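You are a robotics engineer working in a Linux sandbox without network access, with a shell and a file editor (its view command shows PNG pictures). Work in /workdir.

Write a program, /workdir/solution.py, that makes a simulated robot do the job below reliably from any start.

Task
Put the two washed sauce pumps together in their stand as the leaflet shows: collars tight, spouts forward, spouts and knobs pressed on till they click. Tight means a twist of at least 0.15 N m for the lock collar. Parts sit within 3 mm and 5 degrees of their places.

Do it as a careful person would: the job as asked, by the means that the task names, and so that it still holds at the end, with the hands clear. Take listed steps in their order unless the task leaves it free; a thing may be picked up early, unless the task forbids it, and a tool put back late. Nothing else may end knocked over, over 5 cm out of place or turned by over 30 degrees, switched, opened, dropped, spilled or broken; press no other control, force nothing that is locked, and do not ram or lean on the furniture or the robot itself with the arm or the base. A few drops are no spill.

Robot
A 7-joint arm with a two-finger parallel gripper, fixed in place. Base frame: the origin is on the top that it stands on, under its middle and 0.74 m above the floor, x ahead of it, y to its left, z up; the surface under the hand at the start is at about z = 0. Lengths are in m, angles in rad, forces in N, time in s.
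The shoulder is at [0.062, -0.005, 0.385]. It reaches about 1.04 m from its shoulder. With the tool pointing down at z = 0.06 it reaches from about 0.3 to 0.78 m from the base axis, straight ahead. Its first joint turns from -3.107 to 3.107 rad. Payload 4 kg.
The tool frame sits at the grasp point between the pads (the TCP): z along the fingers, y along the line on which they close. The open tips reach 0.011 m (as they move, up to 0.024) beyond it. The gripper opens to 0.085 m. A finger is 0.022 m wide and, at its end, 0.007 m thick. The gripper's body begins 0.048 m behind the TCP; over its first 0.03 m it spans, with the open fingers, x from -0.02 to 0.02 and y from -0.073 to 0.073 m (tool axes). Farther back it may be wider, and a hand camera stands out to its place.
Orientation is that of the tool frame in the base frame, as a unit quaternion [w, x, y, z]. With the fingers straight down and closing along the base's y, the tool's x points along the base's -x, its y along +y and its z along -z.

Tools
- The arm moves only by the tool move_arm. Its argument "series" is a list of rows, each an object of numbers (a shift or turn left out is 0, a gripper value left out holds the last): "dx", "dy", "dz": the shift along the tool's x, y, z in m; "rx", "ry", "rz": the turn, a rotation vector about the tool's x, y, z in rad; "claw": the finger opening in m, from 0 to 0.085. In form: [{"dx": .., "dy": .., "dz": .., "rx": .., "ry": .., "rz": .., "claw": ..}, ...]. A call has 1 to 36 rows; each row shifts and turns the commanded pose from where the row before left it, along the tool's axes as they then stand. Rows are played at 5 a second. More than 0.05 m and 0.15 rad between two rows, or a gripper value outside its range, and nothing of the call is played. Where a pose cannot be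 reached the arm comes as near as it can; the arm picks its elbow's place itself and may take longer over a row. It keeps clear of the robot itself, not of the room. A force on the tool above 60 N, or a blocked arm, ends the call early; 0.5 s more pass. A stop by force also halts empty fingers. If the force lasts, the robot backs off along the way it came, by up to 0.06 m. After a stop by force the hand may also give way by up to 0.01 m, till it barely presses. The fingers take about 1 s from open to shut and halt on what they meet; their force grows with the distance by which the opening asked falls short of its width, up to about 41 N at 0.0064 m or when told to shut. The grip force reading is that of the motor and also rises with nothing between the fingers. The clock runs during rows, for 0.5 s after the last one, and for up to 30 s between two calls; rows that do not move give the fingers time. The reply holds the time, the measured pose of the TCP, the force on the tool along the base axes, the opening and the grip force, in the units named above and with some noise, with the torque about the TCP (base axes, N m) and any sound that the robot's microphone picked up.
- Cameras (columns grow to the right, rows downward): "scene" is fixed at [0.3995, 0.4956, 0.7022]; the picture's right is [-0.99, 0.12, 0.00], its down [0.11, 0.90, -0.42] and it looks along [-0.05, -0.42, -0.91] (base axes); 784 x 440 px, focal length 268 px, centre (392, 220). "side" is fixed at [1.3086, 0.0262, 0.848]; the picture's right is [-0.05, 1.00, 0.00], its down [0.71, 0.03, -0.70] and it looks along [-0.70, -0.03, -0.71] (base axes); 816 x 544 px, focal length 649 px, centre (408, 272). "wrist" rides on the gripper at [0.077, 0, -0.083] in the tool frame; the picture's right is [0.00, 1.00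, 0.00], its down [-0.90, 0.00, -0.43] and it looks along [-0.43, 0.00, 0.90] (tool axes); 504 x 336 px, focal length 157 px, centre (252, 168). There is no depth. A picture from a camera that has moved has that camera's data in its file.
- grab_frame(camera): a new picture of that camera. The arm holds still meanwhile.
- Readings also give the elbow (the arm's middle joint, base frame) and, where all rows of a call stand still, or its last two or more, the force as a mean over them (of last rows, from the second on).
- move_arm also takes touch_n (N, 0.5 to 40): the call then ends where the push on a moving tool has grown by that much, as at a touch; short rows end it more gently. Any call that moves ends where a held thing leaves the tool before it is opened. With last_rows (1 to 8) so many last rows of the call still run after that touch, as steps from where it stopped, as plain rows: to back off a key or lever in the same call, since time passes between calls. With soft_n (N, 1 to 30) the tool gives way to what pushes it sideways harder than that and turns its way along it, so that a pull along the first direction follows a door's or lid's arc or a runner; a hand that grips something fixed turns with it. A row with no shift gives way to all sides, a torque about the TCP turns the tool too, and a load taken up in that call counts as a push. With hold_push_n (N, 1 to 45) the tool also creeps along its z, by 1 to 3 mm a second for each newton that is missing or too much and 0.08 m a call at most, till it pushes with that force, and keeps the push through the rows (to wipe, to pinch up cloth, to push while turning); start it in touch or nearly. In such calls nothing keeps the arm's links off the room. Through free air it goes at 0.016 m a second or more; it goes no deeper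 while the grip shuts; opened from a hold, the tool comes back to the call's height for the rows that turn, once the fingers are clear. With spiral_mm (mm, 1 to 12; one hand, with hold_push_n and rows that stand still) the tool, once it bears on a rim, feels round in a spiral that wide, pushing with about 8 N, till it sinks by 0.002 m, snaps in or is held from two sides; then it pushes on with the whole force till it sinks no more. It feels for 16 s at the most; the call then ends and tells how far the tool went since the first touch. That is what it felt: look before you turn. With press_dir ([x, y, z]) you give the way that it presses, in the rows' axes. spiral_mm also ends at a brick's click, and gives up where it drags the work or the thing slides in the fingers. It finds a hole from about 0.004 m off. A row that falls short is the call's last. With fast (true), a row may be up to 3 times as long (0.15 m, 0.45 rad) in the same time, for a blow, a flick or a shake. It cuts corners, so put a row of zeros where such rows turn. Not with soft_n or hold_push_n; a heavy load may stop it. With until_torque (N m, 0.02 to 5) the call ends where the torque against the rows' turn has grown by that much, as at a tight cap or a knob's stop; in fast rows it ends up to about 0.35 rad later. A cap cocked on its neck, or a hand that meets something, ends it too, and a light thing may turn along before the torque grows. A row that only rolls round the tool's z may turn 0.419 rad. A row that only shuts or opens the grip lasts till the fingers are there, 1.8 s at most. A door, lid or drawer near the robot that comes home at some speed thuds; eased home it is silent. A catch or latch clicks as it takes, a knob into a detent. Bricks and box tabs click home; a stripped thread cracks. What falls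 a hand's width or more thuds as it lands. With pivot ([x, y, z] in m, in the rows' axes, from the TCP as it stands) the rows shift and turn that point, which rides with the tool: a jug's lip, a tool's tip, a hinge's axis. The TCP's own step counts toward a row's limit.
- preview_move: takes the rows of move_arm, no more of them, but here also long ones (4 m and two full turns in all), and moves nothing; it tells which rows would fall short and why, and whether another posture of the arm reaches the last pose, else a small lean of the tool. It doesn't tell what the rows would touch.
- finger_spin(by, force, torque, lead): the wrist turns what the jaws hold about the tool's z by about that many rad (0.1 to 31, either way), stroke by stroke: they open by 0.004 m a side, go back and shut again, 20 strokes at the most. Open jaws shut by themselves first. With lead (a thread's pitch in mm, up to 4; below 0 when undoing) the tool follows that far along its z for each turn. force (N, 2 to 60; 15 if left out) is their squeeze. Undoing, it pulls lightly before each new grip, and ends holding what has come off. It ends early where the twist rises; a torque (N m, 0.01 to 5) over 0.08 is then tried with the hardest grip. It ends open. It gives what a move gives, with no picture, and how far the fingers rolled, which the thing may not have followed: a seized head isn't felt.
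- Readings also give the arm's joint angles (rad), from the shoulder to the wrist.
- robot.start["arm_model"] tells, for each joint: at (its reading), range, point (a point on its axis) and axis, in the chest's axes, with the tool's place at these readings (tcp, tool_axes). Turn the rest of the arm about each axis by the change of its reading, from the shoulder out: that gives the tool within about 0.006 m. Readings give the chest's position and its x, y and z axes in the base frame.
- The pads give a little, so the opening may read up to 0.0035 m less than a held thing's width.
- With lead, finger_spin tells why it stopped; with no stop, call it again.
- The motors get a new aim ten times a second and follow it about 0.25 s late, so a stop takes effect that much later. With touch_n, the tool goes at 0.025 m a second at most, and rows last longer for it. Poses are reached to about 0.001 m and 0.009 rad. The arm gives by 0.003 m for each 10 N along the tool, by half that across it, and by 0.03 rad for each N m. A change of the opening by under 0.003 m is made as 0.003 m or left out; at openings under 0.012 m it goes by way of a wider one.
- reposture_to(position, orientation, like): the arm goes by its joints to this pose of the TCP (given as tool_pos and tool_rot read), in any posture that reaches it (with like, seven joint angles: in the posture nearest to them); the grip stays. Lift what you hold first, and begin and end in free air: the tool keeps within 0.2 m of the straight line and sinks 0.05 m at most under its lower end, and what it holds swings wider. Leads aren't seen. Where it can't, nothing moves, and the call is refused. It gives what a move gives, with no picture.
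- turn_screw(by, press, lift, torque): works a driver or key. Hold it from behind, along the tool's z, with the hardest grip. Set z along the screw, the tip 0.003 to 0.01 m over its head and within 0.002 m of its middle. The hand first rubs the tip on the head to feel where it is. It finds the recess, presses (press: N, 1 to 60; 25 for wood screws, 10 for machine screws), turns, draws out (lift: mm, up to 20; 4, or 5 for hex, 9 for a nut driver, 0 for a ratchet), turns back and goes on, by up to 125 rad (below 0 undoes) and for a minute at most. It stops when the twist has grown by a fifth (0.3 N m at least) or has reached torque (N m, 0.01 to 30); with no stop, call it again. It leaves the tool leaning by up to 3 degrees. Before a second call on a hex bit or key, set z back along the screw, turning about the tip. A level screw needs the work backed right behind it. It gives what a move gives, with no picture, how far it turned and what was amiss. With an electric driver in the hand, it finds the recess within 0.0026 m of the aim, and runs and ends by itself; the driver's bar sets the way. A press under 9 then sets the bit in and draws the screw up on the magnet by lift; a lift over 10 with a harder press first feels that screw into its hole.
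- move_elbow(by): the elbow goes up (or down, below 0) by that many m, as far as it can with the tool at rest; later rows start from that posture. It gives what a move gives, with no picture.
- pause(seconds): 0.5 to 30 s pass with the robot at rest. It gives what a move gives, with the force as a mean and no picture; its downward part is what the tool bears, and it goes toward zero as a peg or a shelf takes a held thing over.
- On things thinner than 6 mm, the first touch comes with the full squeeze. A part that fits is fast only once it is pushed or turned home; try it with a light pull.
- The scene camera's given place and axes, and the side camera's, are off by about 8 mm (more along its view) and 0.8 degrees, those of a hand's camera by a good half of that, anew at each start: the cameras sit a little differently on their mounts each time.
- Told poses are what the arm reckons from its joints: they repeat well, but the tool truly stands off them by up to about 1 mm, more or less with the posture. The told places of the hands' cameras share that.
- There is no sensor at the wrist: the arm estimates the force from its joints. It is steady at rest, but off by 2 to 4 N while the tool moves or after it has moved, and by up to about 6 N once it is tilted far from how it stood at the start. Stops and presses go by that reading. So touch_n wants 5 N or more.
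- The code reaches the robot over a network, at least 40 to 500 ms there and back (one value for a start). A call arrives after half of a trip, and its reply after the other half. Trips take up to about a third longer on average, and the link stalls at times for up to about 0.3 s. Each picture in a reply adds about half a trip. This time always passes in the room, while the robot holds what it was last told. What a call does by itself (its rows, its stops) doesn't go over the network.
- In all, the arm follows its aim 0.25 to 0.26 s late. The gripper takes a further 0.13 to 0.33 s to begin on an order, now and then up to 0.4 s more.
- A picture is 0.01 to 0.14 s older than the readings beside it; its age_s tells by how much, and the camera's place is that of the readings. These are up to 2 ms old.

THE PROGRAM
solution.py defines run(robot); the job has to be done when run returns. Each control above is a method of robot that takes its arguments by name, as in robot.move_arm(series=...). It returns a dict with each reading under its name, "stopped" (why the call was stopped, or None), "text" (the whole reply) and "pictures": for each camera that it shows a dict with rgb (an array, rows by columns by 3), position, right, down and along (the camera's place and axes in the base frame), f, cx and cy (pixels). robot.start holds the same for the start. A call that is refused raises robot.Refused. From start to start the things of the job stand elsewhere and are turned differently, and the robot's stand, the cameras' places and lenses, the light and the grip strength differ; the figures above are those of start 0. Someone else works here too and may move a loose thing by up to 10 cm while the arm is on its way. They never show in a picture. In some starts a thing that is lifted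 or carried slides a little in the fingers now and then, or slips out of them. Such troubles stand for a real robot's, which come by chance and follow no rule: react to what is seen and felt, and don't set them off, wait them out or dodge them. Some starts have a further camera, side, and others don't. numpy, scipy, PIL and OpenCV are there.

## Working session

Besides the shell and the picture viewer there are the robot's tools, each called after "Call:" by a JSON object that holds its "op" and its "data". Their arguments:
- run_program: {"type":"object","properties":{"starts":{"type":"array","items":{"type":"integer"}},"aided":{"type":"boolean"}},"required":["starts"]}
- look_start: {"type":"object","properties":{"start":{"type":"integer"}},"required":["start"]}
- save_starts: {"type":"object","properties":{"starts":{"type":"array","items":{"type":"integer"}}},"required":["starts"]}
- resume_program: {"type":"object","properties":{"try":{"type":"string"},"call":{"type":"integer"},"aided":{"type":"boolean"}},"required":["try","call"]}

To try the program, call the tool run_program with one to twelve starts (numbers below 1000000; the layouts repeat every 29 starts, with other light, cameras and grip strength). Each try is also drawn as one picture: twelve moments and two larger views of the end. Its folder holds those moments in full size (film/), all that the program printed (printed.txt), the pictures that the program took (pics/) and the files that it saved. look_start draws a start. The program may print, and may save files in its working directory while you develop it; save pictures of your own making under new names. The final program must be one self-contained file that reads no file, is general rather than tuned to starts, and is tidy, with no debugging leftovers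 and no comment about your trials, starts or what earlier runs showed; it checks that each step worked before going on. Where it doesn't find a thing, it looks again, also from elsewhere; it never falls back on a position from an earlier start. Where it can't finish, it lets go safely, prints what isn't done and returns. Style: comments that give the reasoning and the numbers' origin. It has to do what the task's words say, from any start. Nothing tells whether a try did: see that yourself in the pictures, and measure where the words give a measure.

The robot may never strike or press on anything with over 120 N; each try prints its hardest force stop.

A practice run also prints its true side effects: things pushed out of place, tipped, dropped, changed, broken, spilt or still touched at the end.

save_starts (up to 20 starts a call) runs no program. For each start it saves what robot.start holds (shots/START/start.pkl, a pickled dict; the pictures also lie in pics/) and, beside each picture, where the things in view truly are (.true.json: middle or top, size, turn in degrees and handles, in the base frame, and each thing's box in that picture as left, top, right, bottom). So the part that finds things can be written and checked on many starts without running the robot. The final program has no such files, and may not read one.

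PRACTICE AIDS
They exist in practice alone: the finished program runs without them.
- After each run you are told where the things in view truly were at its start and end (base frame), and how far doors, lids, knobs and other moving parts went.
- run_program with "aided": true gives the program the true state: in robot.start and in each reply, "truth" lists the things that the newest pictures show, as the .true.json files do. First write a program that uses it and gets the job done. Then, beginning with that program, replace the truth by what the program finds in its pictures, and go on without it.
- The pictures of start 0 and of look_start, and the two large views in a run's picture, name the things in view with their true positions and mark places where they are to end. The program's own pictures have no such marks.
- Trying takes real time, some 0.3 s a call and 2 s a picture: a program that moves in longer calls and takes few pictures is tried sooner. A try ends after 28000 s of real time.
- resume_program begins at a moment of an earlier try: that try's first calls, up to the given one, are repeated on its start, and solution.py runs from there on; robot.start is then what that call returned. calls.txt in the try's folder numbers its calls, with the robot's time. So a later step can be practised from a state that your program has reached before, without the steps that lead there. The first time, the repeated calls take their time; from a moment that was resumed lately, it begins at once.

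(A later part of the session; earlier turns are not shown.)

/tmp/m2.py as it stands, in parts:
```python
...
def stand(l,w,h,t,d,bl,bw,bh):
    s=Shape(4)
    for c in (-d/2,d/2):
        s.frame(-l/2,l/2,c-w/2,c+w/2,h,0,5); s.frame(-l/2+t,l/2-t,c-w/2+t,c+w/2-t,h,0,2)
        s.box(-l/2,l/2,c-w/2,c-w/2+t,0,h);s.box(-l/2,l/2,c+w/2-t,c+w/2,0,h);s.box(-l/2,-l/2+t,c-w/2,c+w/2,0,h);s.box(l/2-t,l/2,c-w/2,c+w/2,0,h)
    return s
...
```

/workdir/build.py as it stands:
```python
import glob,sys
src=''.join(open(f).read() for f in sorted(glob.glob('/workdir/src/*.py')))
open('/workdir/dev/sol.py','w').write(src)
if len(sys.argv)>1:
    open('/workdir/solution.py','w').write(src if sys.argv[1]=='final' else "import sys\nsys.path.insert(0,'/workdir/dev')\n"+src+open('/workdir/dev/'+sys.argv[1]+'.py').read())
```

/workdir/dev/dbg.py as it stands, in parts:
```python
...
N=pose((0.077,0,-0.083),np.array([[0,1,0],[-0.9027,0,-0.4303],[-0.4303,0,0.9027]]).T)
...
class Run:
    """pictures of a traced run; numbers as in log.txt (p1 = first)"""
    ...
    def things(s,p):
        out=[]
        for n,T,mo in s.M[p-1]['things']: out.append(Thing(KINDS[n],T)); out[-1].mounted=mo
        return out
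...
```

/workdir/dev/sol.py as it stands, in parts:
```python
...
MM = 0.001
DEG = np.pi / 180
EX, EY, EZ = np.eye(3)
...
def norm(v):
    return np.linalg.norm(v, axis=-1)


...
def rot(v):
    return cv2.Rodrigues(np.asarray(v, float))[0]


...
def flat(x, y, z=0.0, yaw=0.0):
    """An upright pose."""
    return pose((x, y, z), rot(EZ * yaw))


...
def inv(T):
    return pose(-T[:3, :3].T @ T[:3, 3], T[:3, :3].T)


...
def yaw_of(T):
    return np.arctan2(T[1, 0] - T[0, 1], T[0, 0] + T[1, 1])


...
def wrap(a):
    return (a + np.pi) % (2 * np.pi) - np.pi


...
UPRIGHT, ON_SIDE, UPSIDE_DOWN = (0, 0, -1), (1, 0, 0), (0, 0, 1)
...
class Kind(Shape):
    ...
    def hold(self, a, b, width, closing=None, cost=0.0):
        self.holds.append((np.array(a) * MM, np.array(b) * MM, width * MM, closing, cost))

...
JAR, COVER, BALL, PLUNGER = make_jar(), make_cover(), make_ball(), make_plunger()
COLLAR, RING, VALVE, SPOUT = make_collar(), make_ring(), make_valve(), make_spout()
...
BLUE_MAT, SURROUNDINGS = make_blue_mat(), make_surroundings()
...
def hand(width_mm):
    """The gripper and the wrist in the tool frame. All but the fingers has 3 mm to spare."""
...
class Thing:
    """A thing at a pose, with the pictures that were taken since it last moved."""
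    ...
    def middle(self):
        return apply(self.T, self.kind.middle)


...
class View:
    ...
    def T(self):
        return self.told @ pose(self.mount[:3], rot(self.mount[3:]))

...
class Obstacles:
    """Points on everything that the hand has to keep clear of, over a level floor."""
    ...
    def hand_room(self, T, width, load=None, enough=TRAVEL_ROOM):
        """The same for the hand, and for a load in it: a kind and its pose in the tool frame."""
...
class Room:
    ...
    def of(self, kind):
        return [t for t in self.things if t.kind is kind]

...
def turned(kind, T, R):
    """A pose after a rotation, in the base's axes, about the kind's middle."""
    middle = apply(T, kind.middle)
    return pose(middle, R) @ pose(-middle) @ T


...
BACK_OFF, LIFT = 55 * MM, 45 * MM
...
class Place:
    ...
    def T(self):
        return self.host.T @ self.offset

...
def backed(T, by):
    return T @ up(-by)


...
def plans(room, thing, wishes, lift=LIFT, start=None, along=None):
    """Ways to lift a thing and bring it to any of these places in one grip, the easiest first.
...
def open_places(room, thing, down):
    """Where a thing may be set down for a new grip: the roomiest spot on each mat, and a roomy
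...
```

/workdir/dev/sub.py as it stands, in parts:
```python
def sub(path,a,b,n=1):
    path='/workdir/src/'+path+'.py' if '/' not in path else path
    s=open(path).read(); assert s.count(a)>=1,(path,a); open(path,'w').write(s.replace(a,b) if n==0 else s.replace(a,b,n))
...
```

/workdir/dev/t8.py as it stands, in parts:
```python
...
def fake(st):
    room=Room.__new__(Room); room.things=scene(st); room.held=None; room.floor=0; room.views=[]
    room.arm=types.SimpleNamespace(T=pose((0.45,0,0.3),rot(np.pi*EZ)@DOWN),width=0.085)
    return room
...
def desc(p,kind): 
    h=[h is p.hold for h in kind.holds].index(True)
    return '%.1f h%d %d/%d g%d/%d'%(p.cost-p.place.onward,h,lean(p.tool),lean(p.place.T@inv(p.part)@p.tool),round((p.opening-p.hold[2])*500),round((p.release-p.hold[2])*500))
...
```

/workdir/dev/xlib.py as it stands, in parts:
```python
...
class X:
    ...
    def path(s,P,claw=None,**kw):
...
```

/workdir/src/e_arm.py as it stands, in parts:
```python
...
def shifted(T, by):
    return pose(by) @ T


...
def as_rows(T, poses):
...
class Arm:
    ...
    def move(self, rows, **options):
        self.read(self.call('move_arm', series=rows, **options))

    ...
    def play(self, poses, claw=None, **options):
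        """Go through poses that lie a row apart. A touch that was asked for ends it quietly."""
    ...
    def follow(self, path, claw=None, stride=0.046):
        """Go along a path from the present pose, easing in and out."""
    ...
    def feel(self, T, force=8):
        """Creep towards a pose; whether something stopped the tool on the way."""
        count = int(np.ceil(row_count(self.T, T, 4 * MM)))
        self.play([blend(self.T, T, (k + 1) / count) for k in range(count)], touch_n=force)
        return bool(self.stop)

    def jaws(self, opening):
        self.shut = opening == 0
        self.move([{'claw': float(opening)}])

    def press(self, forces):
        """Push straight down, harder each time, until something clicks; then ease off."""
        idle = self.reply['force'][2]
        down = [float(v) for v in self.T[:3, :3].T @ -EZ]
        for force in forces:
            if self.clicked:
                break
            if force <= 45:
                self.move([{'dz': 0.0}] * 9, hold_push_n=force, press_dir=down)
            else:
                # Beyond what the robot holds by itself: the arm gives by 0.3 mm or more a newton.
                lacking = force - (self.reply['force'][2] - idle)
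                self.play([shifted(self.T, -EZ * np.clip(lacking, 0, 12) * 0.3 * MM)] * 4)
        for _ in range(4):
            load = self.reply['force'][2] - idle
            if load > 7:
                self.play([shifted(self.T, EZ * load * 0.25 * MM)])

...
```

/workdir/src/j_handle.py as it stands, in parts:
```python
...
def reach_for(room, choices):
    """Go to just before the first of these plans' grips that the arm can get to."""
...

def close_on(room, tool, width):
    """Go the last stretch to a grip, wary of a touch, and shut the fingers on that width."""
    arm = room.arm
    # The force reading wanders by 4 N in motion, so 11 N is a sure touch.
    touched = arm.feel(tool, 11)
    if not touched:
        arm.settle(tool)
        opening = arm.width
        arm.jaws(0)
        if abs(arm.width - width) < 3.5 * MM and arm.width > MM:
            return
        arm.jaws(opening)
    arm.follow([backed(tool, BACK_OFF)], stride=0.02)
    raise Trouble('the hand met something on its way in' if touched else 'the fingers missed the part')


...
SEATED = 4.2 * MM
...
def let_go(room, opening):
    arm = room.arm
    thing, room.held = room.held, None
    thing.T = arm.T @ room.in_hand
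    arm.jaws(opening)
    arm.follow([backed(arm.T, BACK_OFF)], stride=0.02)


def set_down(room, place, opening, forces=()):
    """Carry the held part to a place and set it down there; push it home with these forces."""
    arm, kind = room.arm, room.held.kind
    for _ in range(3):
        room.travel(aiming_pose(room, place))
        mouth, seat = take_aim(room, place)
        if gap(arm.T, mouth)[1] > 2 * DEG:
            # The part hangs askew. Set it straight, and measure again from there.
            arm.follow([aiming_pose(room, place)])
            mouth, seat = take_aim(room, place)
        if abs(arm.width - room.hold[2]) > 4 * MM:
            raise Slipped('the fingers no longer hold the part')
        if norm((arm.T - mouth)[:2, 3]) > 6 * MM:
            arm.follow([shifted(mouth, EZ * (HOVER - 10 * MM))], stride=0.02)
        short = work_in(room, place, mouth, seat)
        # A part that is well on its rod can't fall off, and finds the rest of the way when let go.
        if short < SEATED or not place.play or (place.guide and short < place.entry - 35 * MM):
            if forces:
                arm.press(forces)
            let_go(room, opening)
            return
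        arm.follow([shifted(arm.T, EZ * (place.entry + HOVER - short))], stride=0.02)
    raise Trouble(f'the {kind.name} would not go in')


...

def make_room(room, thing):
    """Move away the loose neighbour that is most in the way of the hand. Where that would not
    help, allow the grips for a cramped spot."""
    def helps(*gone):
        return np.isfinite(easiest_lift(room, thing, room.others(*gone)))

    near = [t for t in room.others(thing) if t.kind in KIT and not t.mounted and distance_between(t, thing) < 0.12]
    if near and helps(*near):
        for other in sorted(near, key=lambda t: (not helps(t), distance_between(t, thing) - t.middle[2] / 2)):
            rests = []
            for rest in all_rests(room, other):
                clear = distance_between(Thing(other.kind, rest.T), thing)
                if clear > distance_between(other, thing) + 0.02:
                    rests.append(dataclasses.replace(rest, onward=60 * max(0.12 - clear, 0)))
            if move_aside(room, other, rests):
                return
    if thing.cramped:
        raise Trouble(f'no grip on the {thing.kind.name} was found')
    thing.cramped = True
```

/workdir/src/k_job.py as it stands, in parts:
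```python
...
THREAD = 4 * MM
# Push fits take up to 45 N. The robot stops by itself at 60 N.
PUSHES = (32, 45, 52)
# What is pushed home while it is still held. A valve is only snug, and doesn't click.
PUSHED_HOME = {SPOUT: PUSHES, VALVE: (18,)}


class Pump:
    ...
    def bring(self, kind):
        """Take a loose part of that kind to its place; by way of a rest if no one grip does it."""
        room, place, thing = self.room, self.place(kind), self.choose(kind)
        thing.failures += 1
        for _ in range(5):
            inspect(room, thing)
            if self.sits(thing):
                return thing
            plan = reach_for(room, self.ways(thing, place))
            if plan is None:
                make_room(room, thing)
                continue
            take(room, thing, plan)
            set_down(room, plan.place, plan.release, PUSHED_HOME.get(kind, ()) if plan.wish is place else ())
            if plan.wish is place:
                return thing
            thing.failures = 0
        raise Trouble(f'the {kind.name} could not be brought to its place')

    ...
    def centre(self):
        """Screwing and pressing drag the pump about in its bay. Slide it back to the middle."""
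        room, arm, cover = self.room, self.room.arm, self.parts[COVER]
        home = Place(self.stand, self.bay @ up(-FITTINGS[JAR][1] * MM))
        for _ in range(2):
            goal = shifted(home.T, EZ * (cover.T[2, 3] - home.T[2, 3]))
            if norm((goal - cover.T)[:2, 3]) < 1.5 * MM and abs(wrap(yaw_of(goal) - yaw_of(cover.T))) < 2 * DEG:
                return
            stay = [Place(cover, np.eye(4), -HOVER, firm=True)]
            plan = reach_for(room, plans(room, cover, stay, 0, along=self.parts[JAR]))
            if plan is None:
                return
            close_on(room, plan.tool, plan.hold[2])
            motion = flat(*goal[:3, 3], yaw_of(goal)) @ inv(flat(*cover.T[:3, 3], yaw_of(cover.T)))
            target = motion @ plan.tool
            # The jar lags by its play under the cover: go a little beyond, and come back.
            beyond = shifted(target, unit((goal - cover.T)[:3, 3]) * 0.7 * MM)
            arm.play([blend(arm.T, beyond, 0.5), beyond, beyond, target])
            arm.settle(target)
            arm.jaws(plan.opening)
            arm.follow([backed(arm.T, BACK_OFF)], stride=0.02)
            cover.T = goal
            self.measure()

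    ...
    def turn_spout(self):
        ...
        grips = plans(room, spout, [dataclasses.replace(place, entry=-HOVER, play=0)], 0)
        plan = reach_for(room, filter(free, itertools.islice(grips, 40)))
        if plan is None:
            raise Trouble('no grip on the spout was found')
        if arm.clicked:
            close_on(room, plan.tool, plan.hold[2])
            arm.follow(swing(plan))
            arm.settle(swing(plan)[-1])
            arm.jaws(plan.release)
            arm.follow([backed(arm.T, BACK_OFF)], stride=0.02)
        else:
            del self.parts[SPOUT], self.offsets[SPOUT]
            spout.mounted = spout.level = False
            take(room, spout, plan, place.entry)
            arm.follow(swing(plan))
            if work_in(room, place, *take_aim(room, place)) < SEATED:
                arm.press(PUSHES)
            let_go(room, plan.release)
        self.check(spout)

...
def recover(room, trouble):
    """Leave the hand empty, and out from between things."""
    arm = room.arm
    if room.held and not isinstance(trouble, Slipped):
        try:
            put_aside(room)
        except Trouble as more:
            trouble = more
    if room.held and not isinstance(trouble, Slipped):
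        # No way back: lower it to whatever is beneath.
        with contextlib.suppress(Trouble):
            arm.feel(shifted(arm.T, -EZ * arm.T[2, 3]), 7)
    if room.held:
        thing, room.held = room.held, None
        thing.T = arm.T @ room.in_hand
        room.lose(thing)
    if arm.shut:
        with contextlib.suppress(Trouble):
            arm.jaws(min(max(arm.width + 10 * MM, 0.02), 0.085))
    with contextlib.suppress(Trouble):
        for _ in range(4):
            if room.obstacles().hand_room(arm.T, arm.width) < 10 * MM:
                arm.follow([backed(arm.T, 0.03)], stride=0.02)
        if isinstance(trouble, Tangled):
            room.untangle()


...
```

```bash
cd /workdir && cat > /tmp/e.py <<'E'
import sys; sys.path.insert(0,'/workdir/dev')
from sub import *
sub('src/j_handle.py','''def make_room(room, thing):
    """Move away the loose neighbour that is most in the way of the hand. Where that would not
    help, allow the grips for a cramped spot."""''','''def slanting_pinches(room, jar):
    """Grips on a jar as if it stood a little turned, to which the open fingers can get as it is."""
    itself, rests = Obstacles([jar]), open_places(room, jar, UPRIGHT)
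    for angle in (20, -20, 12, -12, 28, -28):
        start = turned(JAR, jar.T, rot(angle * DEG * EZ))
        for plan in itertools.islice(plans(room, jar, rests, start=start), 25):
            opening = min(plan.hold[2] + 27 * MM, 0.085)
            if all(itself.hand_room(backed(plan.tool, back), opening) > MM for back in np.linspace(0, BACK_OFF, 6)):
                yield dataclasses.replace(plan, opening=opening)


def turn_jar(room, jar):
    """A jar may stand so far off that the hand can't line up with any wall. The flat pads then
    pinch one at a slant, which turns the jar to suit. Whether there was a grip for that."""
    plan = reach_for(room, slanting_pinches(room, jar))
    if plan:
        close_on(room, plan.tool, plan.hold[2])
        back_off(room, plan.opening)
        jar.T = plan.part
    return bool(plan)


def make_room(room, thing):
    """Move away the loose neighbour that is most in the way of the hand. Where that would not
    help, allow the grips for a cramped spot."""''')
sub('src/j_handle.py','''    if thing.cramped:
        raise Trouble''','''    if thing.cramped and not (thing.kind is JAR and turn_jar(room, thing)):
        raise Trouble''')
sub('src/j_handle.py','''def close_on(room, tool, width):''','''def back_off(room, opening):
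    """Open the fingers, and draw the hand back along its axis."""
    room.arm.jaws(opening)
    room.arm.follow([backed(room.arm.T, BACK_OFF)], stride=0.02)


def close_on(room, tool, width):''')
sub('src/j_handle.py','''    arm = room.arm
    thing, room.held = room.held, None
    thing.T = arm.T @ room.in_hand
    arm.jaws(opening)
    arm.follow([backed(arm.T, BACK_OFF)], stride=0.02)
''','''    thing, room.held = room.held, None
    thing.T = room.arm.T @ room.in_hand
    back_off(room, opening)


# Push fits take up to 45 N. The robot stops by itself at 60 N.
PUSHES = (32, 45, 52)


def push_home(room):
    """Push the held part into its seat. A valve is only snug, and doesn't click. The pads hold
    a spout's tube up to about 35 N; for more, their tips are first let down onto its cup."""
    arm, kind = room.arm, room.held.kind
    if kind is VALVE:
        arm.press([18])
    if kind is SPOUT:
        arm.press(PUSHES[:1])
    if kind is SPOUT and not arm.clicked:
        room.held.T = arm.T @ room.in_hand
        arm.jaws(room.hold[2] + 4 * MM)
        arm.feel(shifted(arm.T, -EZ * 20 * MM), 7)
        room.in_hand = inv(arm.T) @ room.held.T
        arm.jaws(0)
        arm.press(PUSHES[1:])
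''')
sub('src/j_handle.py','''def set_down(room, place, opening, forces=()):
    """Carry the held part to a place and set it down there; push it home with these forces."""''','''def set_down(room, place, opening, for_good=False):
    """Carry the held part to a place and set it down there, to wait or for good."""''')
sub('src/j_handle.py','''            if forces:
                arm.press(forces)
''','''            if for_good:
                push_home(room)
''')
sub('src/k_job.py','''# Push fits take up to 45 N. The robot stops by itself at 60 N.
PUSHES = (32, 45, 52)
# What is pushed home while it is still held. A valve is only snug, and doesn't click.
PUSHED_HOME = {SPOUT: PUSHES, VALVE: (18,)}
''','')
sub('src/k_job.py','PUSHED_HOME.get(kind, ()) if plan.wish is place else ())','plan.wish is place)')
sub('src/k_job.py','''< SEATED:
                arm.press(PUSHES)''','''< SEATED:
                push_home(room)''')
sub('src/k_job.py','''            arm.jaws(plan.opening)
            arm.follow([backed(arm.T, BACK_OFF)], stride=0.02)
''','''            back_off(room, plan.opening)
''')
sub('src/k_job.py','''            arm.jaws(plan.release)
            arm.follow([backed(arm.T, BACK_OFF)], stride=0.02)
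''','''            back_off(room, plan.release)
''')
sub('src/k_job.py','''    arm = room.arm
    if room.held and not isinstance(trouble, Slipped):
''','''    arm = room.arm
    # A part that has clicked on is fast, and would lift the pump with it.
    if room.held and not isinstance(trouble, Slipped) and not arm.clicked:
''')
sub('src/k_job.py','''            trouble = more
    if room.held and not isinstance(trouble, Slipped):
        # No way back: lower it to whatever is beneath.
        with contextlib.suppress(Trouble):
            arm.feel(shifted(arm.T, -EZ * arm.T[2, 3]), 7)
''','''            trouble = more
        if room.held and not isinstance(trouble, Slipped):
            # No way back: lower it to whatever is beneath.
            with contextlib.suppress(Trouble):
                arm.feel(shifted(arm.T, -EZ * arm.T[2, 3]), 7)
''')
sub('src/e_arm.py','''                self.play([shifted(self.T, -EZ * np.clip(lacking, 0, 12) * 0.3 * MM)] * 4)''','''                self.move(as_rows(self.T, [shifted(self.T, -EZ * np.clip(lacking, 0, 12) * 0.3 * MM)] * 4))''')
E
python3 /tmp/e.py && python3 build.py && cat > dev/t41.py <<'E'
from t8 import *
rng=np.random.default_rng(1)
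for st in (2,9):
    room=fake(st); stand=room.things[0]; room.things+=[Thing(SURROUNDINGS,stand.T),Thing(BLUE_MAT,stand.T@flat(-0.178,-0.539))]
    for t in room.of(JAR):
        r=norm(t.middle[:2])
        if r<0.9: continue
        T0=t.T
        for k in range(6):
            d=rot(EZ*(np.arctan2(T0[1,3],T0[0,3])+(k-2.5)*30*DEG))@EX*rng.uniform(.04,.1)
            t.T=shifted(T0,d); t.cramped=True; t0=time.time()
            p=next(slanting_pinches(room,t),None)
            print(st,'%.2f'%norm(t.middle[:2]),p and (desc(p,JAR),int(wrap(yaw_of(p.part)-yaw_of(t.T))/DEG)),'%.0fs'%(time.time()-t0),flush=True)
        t.T=T0
R=Run('037_start183'); room=fake(0); room.things=R.things(54); t=max(room.of(JAR),key=lambda t:norm(t.middle)); t.cramped=True
for p in itertools.islice(slanting_pinches(room,t),5): print(desc(p,JAR),int(wrap(yaw_of(p.part)-yaw_of(t.T))/DEG))
E
timeout 570 dev/py t41.py
```

```text
2 0.96 None 6s
2 1.01 None 1s
2 0.98 None 1s
2 1.03 None 1s
2 0.98 None 1s
2 0.96 ('10.6 h4 39/45 g14/6', -168) 2s
9 1.01 ('11.0 h4 46/45 g14/6', 19) 0s
9 1.03 ('9.6 h0 60/60 g14/6', 167) 4s
9 1.05 None 5s
9 1.02 ('7.7 h0 50/50 g14/6', 167) 3s
9 1.04 ('8.6 h0 55/55 g14/6', 167) 3s
9 1.00 ('6.0 h0 45/45 g14/6', 167) 3s
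11.0 h1 45/45 g14/6 -160
11.0 h4 45/45 g14/6 20
11.2 h0 60/60 g14/6 167
11.2 h3 60/60 g14/6 -12
11.5 h0 60/60 g14/6 167
```

```bash
cd /workdir && python3 build.py trace && wc -l src/*.py && ls runs | tail -5
```

```text
   100 src/a_base.py
   168 src/b_shape.py
   304 src/c_models.py
   323 src/d_vision.py
   234 src/e_arm.py
   250 src/f_room.py
   350 src/g_find.py
   106 src/h_survey.py
   331 src/i_grasp.py
   390 src/j_handle.py
   403 src/k_job.py
  2959 total
037_start181
037_start183
037_start185
037_start203
037_start209
```

```bash
cd /workdir && cat src/j_handle.py
```

```text
# ---------------------------------------------------------------------------
# Finding a part again, taking it and setting it down.
# ---------------------------------------------------------------------------

def look_twice(room, point, distance, target=None):
    """Two near pictures from different directions, which tell heights too."""
    views = [room.look_at(point, distance, target=target)]
    with contextlib.suppress(Trouble):
        views.append(room.look_at(point, distance, unlike=views, target=target))
    return views


def find_near(room, kind, point, views, reach, left_out=None, hints=()):
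    """A thing of that kind within reach of a point, on the table or on a pump's plate, or None."""
    frame = room.of(STAND)[0].T
    centre = apply(inv(frame), point)[:2]
    sweep = Sweep(views, frame, centre - reach, centre + reach, 2 * MM)
    hints = [left_out.T] if left_out else hints
    grounds = [MAT_TOP / 2]
    if kind.radius < 60 * MM and any(t.mounted and norm(t.middle - point) < 0.2 for t in room.of(COVER)):
        grounds.insert(0 if point[2] > 0.1 and left_out else 1, PLATE_TOP)
    # Unless one may have fallen, the usual ways to rest are tried first.
    for fallen, ground in itertools.product((False, True)[kind in room.lost:], grounds):
        for thing in find_parts(sweep, room.others(left_out), {kind: 1}, fallen, ground, hints):
            return thing
    return None


MOUTH = np.array([(x, y, 108) for x in range(-42, 43, 6) for y in range(-20, 21, 5)]) * MM
# On a wall, the grey values stray from a smooth shading by up to 5 %; in a mouth by 10 to 40 %.
OPEN = 0.07


def openness(T, views, others):
    """How unevenly lit the face is that a jar's pose has for the mouth; None if it isn't in sight."""
    P, found = apply(T, MOUTH), []
    for view in views:
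        shown = view.shows(P, others)
        if shown.mean() > 0.7 and unit(view.T[:3, 3] - P.mean(0)) @ T[:3, 2] > 0.4:
            grey, at = view.at(view.image, view.project(P[shown])[None])[0].mean(1), MOUTH[shown, :2]
            smooth = np.c_[np.ones(len(at)), at, at ** 2]
            found.append(np.std(grey - smooth @ np.linalg.lstsq(smooth, grey, rcond=None)[0]) / grey.mean())
    return max(found, default=None)


def find_mouth(room, jar):
    """A jar is as long as it is high, so its outline doesn't tell which of four faces is open.
    If it is none of those that can be seen, then it is one of the others."""
    others, rated = room.others(jar), []
    poses = [turned(JAR, jar.T, rot(k * np.pi / 2 * jar.T[:3, 1])) for k in range(4)]
    for T in sorted(poses, key=tilt_of):
        if tilt_of(T) < 135 * DEG and openness(T, jar.views, others) is None:
            with contextlib.suppress(Trouble):
                jar.views.append(room.look_at(apply(T, MOUTH).mean(0), 0.2, EZ + T[:3, 2], target=jar))
        rated.append((openness(T, jar.views, others) or OPEN, T))
        if tilt_of(T) < 45 * DEG and rated[-1][0] >= OPEN:
            break
    jar.T = max(rated, key=lambda face: face[0])[1]
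    if jar.T is not poses[0]:
        fit(jar, jar.views, others, spread(3, 3, 2, 2), COARSE)


def inspect(room, thing):
    """Measure a loose thing from near by. Someone may have moved it, or one of its neighbours,
    by up to 0.1 m; it is then found again or given up as lost."""
    def rating(sighting):
        return belief(sighting, views, room.others(thing)) if sighting else 0

    for _ in range(3):
        point = thing.middle
        views = look_twice(room, point, 0.15 + 0.9 * thing.kind.radius, thing)
        seen = find_near(room, thing.kind, point, views, 0.025, thing)
        # Where it was moved along itself, some of its edges still fit at the old place.
        if rating(seen) < believed(thing.kind) + 0.12:
            farther = find_near(room, thing.kind, point, views, 0.14, thing)
            seen = farther if rating(farther) > rating(seen) + 0.08 else seen
        if seen is None:
            room.lose(thing)
            raise Trouble(f'the {thing.kind.name} is no longer where it was')
        thing.T, thing.level, thing.views = seen.T, seen.level, views
        for other in room.others(thing):
            if other.kind in KIT and not other.mounted and norm(other.middle - point) < 0.22:
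                edges, share = support(other, views, room.others())
                if share > 0.7 and edges < 0.15:
                    other.T = (find_near(room, other.kind, other.middle, views, 0.14, other) or other).T
        if norm(thing.middle - point) < 0.04:
            break
    if thing.kind is JAR:
        find_mouth(room, thing)


def hunt(room, kind, hints):
    """Look for a missing part: round the place where one was lost, then over the whole bench.
    hints are poses that it may have dropped into."""
    count = len(room.of(kind))
    if kind in room.lost:
        point = room.lost[kind] * (1, 1, 0)
        views = []
        for wish in (EZ, EZ + 0.7 * EY, EZ - 0.7 * EY, EZ + 0.7 * EX):
            with contextlib.suppress(Trouble):
                views.append(room.look_at(point, 0.3, room.of(STAND)[0].T[:3, :3] @ wish, views))
        thing = views and find_near(room, kind, point, views, 0.22, hints=hints)
        if thing:
            room.things.append(thing)
            return
    for distance in (0.3, 0.39):
        frame = room.of(STAND)[0].T
        search_bench(room, frame, look_over(room, frame, distance), True)
        if len(room.of(kind)) > count:
            return
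    raise Missing(f'no {kind.name} was found')


def reach_for(room, choices):
    """Go to just before the first of these plans' grips that the arm can get to."""
    if abs(room.arm.angles[4]) > 2:
        room.untangle()
    for plan in itertools.islice(choices, 12):
        way = room.way_to(backed(plan.tool, BACK_OFF), plan.opening)
        if way and room.arm.can_follow(way + [plan.tool, shifted(plan.tool, EZ * LIFT)]):
            room.go(way, plan.opening)
            return plan
    return None


def back_off(room, opening):
    """Open the fingers, and draw the hand back along its axis."""
    room.arm.jaws(opening)
    room.arm.follow([backed(room.arm.T, BACK_OFF)], stride=0.02)


def close_on(room, tool, width):
    """Go the last stretch to a grip, wary of a touch, and shut the fingers on that width."""
    arm = room.arm
    # The force reading wanders by 4 N in motion, so 11 N is a sure touch.
    touched = arm.feel(tool, 11)
    if not touched:
        arm.settle(tool)
        opening = arm.width
        arm.jaws(0)
        if abs(arm.width - width) < 3.5 * MM and arm.width > MM:
            return
        arm.jaws(opening)
    arm.follow([backed(tool, BACK_OFF)], stride=0.02)
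    raise Trouble('the hand met something on its way in' if touched else 'the fingers missed the part')


def take(room, thing, plan, lift=LIFT):
    """From just before the grip: check the part once more, grip it and lift it."""
    arm, others = room.arm, room.others(thing)
    view = room.snap()
    thing.T = plan.part
    fit(thing, thing.views + [view] * 2, others, spread(2, 0.1, 0.1, 3) if thing.level else spread(2, 1, 2, 3))
    edges, share = support(thing, [view], others)
    if (share > 0.4 and edges < 0.18) or gap(thing.T, plan.part)[0] > 6 * MM:
        raise Trouble(f'the {thing.kind.name} was moved')
    close_on(room, thing.T @ inv(plan.part) @ plan.tool, plan.hold[2])
    room.held, room.hold, room.origin = thing, plan.hold, arm.T
    arm.clicked = thing.cramped = False
    room.in_hand = between_pads(inv(arm.T) @ thing.T, plan.hold)
    arm.follow([shifted(arm.T, EZ * lift)], stride=0.02)


def between_pads(T, hold):
    """A part's pose in the tool frame, once the pads have drawn its hold into their middle plane."""
    a, b = apply(T, hold[:2])
    middle, way = (a + b) / 2, unit(b - a)
    return pose(middle * (1, 0, 1), between(way, unit(way * (1, 0, 1)))) @ pose(-middle) @ T


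def measure_in_hand(room, view):
    """The part can only have slid along the pads and turned between them."""
    kind, others, axes = room.held.kind, room.others(), view.tool[:3, :3]
    # A small part hardly shows its lean, and has no weight to speak of that would swing it.
    swing = (3 if kind.radius > 35 * MM else 0.5) * DEG
    doubt = np.array([1.2 * MM, 0.3 * MM, 0.5 * MM, 0.5 * DEG, swing, 0.5 * DEG])
    if room.hold[3] is None and kind.turns:
        # Held by a round section, it may also have turned about that.
        doubt[3:] = np.maximum(doubt[3:], 5 * DEG * np.abs(room.in_hand[:3, 2]))
    start, grip = view.held.T, view.tool @ up(tip_reach(room.hold[2]) - 8 * MM)
    fits = []
    for slide, angle in itertools.product((0, 4 * MM, 9 * MM), (0, 9 * DEG, -9 * DEG)):
        view.held.T = shifted(grip @ turn(EY, angle) @ inv(grip) @ start, -EZ * slide)
        loose = (2.5 if slide else 1, 1, 4 if slide else 1, 1, 4 * DEG / swing if angle else 1, 1)
        fit(view.held, [view], others, doubt * loose, COARSE, axes)
        # A looser fit always looks a little better; a slide, and more so a swing, has to be plain.
        fits.append((support(view.held, [view], others)[0] - 0.05 * bool(slide) - 0.1 * bool(angle), view.held.T))
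    room.in_hand = between_pads(inv(view.tool) @ max(fits, key=lambda fit: fit[0])[1], room.hold)
    view.held.T = room.held.T = view.tool @ room.in_hand


def aiming_pose(room, place):
    """The tool's pose over a place; a little aside, if the camera then sees the mouth past the part."""
    over = shifted(place.T, EZ * (place.entry + HOVER)) @ inv(room.in_hand)
    mouth = apply(place.T, [(x * MM, y * MM, place.entry) for x in (-9, 9) for y in (-9, 9)])
    obstacles, away = room.obstacles(), unit(over[:3, 0] * (-1, -1, 0))
    for aside in (0, 10, 20, 30) if place.play else ():
        T = shifted(over, away * aside * MM)
        back = inv(T @ room.in_hand)
        if (not room.held.kind.hides(apply(back, mouth), apply(back @ T, LENS)).any()
                and np.isfinite(strain(T)) and obstacles.hand_room(T, room.arm.width, room.load()) > 8 * MM):
            return T
    return over


def take_aim(room, place):
    """From above a place, measure the part and its host in one picture, so that the errors of
    camera and arm cancel. Gives the tool's poses where the two first meet and at the end."""
    view = room.snap()
    measure_in_hand(room, view)
    goal = place.T
    if place.play:
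        host = Thing(place.host.kind, place.host.T)
        fit(host, [view], room.others(place.host), spread(1.2, 0.4, 0.1, 0.7))
        goal = host.T @ place.offset
    mouth = shifted(goal, EZ * place.entry)
    if place.guide:
        rod = Thing(place.guide.kind, goal @ inv(place.T) @ place.guide.T)
        fit(rod, [view], room.others(place.guide), spread(0.5, 0.1, 0.4, 1))
        mouth[:2, 3] = apply(rod.T, EZ * rod.kind.points[:, 2].max())[:2]
    return mouth @ inv(room.in_hand), goal @ inv(room.in_hand)


# After a touch the hand gives way by up to 2 mm; the lowest rim stands 8 mm above its seat.
SEATED = 4.2 * MM


def work_in(room, place, mouth, seat):
    """Lower the part to its seat. Where it stands on a rim, feel round for the way in: first
    along the camera's line of sight, where the aim is least sure. Gives how far it is still up."""
    arm = room.arm

    def on_line(height, aside):
        T = blend(seat, mouth, np.clip((height - seat[2, 3]) / max(place.entry, MM), 0, 1))
        T[2, 3] = height
        return shifted(T, aside)

    def sink(height, aside):
        arm.settle(on_line(height, aside))
        arm.feel(on_line(seat[2, 3] - place.beyond, aside), 7)
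        return arm.T[2, 3]

    if place.shallow:
        # Touch the rim on purpose first. No error in height can then pass for being in.
        aside = unit(mouth[:3, 1] * (1, 1, 0)) * 3.5 * MM
        arm.follow([on_line(mouth[2, 3] + 7 * MM, aside)], stride=0.02)
        error = sink(mouth[2, 3] + 7 * MM, aside) - mouth[2, 3]
        if error > -4.5 * MM:
            mouth, seat = shifted(mouth, EZ * error), shifted(seat, EZ * error)
        arm.follow([on_line(mouth[2, 3] + 3 * MM, aside)])
    else:
        arm.follow([shifted(mouth, EZ * 3 * MM)], stride=0.02)
    sight = unit((arm.T[:3, :3] @ -LENS) * (1, 1, 0))
    pattern = [rot(angle * DEG * EZ) @ sight * ring * 1.2 * place.play for ring, angle in (
        (1, 0), (1, 180), (1, 90), (1, 270), (1.5, 45), (1.5, 225), (1.5, 135), (1.5, 315), (2, 0), (2, 180))]
    centre, steps = np.zeros(3), list(pattern)
    height = sink(mouth[2, 3] + 3 * MM, centre)
    while place.play and height > seat[2, 3] + SEATED and steps:
        aside = centre + steps.pop(0)
        arm.play([shifted(arm.T, EZ * 2.5 * MM)])
        reached = sink(height + 2.5 * MM, aside)
        if reached < height - SEATED:
            centre, height, steps = aside, reached, list(pattern)
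    return arm.T[2, 3] - seat[2, 3]


def let_go(room, opening):
    thing, room.held = room.held, None
    thing.T = room.arm.T @ room.in_hand
    back_off(room, opening)


# Push fits take up to 45 N. The robot stops by itself at 60 N.
PUSHES = (32, 45, 52)


def push_home(room):
    """Push the held part into its seat. A valve is only snug, and doesn't click. The pads hold
    a spout's tube up to about 35 N; for more, their tips are first let down onto its cup."""
    arm, kind = room.arm, room.held.kind
    if kind is VALVE:
        arm.press([18])
    if kind is SPOUT:
        arm.press(PUSHES[:1])
    if kind is SPOUT and not arm.clicked:
        room.held.T = arm.T @ room.in_hand
        arm.jaws(room.hold[2] + 4 * MM)
        arm.feel(shifted(arm.T, -EZ * 20 * MM), 7)
        room.in_hand = inv(arm.T) @ room.held.T
        arm.jaws(0)
        arm.press(PUSHES[1:])


def set_down(room, place, opening, for_good=False):
    """Carry the held part to a place and set it down there, to wait or for good."""
    arm, kind = room.arm, room.held.kind
    for _ in range(3):
        room.travel(aiming_pose(room, place))
        mouth, seat = take_aim(room, place)
        if gap(arm.T, mouth)[1] > 2 * DEG:
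            # The part hangs askew. Set it straight, and measure again from there.
            arm.follow([aiming_pose(room, place)])
            mouth, seat = take_aim(room, place)
        if abs(arm.width - room.hold[2]) > 4 * MM:
            raise Slipped('the fingers no longer hold the part')
        if norm((arm.T - mouth)[:2, 3]) > 6 * MM:
            arm.follow([shifted(mouth, EZ * (HOVER - 10 * MM))], stride=0.02)
        short = work_in(room, place, mouth, seat)
        # A part that is well on its rod can't fall off, and finds the rest of the way when let go.
        if short < SEATED or not place.play or (place.guide and short < place.entry - 35 * MM):
            if for_good:
                push_home(room)
            let_go(room, opening)
            return
        arm.follow([shifted(arm.T, EZ * (place.entry + HOVER - short))], stride=0.02)
    raise Trouble(f'the {kind.name} would not go in')


def put_aside(room):
    """Free the hand safely: set the part back where it was taken."""
    arm = room.arm
    # It may be part way into a bore or onto a rod, and has to come straight up out of that.
    for _ in range(4):
        if room.obstacles().hand_room(arm.T, arm.width, room.load()) < 10 * MM and arm.T[2, 3] < 0.3:
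            arm.follow([shifted(arm.T, EZ * 0.03)], stride=0.02)
    room.travel(shifted(room.origin, EZ * LIFT))
    arm.feel(shifted(room.origin, -EZ * 2 * MM), 7)
    let_go(room, min(room.hold[2] + 12 * MM, 0.085))


def move_aside(room, thing, rests):
    """Lay a loose thing on one of these rests; whether there was a grip for that."""
    inspect(room, thing)
    plan = reach_for(room, sure_plans(room, thing, rests))
    if plan:
        take(room, thing, plan)
        set_down(room, plan.place, plan.release)
    return bool(plan)


def easiest_lift(room, thing, things):
    """What it would cost to lay a thing aside if these were the things on the bench."""
    then = copy.copy(room)
    then.things = things
    return next((plan.cost for plan in plans(then, thing, all_rests(then, thing))), np.inf)


def slanting_pinches(room, jar):
    """Grips on a jar as if it stood a little turned, to which the open fingers can get as it is."""
    itself, rests = Obstacles([jar]), open_places(room, jar, UPRIGHT)
    for angle in (20, -20, 12, -12, 28, -28):
        start = turned(JAR, jar.T, rot(angle * DEG * EZ))
        for plan in itertools.islice(plans(room, jar, rests, start=start), 25):
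            opening = min(plan.hold[2] + 27 * MM, 0.085)
            if all(itself.hand_room(backed(plan.tool, back), opening) > MM for back in np.linspace(0, BACK_OFF, 6)):
                yield dataclasses.replace(plan, opening=opening)


def turn_jar(room, jar):
    """A jar may stand so far off that the hand can't line up with any wall. The flat pads then
    pinch one at a slant, which turns the jar to suit. Whether there was a grip for that."""
    plan = reach_for(room, slanting_pinches(room, jar))
    if plan:
        close_on(room, plan.tool, plan.hold[2])
        back_off(room, plan.opening)
        jar.T = plan.part
    return bool(plan)


def make_room(room, thing):
    """Move away the loose neighbour that is most in the way of the hand. Where that would not
    help, allow the grips for a cramped spot."""
    def helps(*gone):
        return np.isfinite(easiest_lift(room, thing, room.others(*gone)))

    near = [t for t in room.others(thing) if t.kind in KIT and not t.mounted and distance_between(t, thing) < 0.12]
    if near and helps(*near):
        for other in sorted(near, key=lambda t: (not helps(t), distance_between(t, thing) - t.middle[2] / 2)):
            rests = []
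            for rest in all_rests(room, other):
                clear = distance_between(Thing(other.kind, rest.T), thing)
                if clear > distance_between(other, thing) + 0.02:
                    rests.append(dataclasses.replace(rest, onward=60 * max(0.12 - clear, 0)))
            if move_aside(room, other, rests):
                return
    if thing.cramped and not (thing.kind is JAR and turn_jar(room, thing)):
        raise Trouble(f'no grip on the {thing.kind.name} was found')
    thing.cramped = True
```

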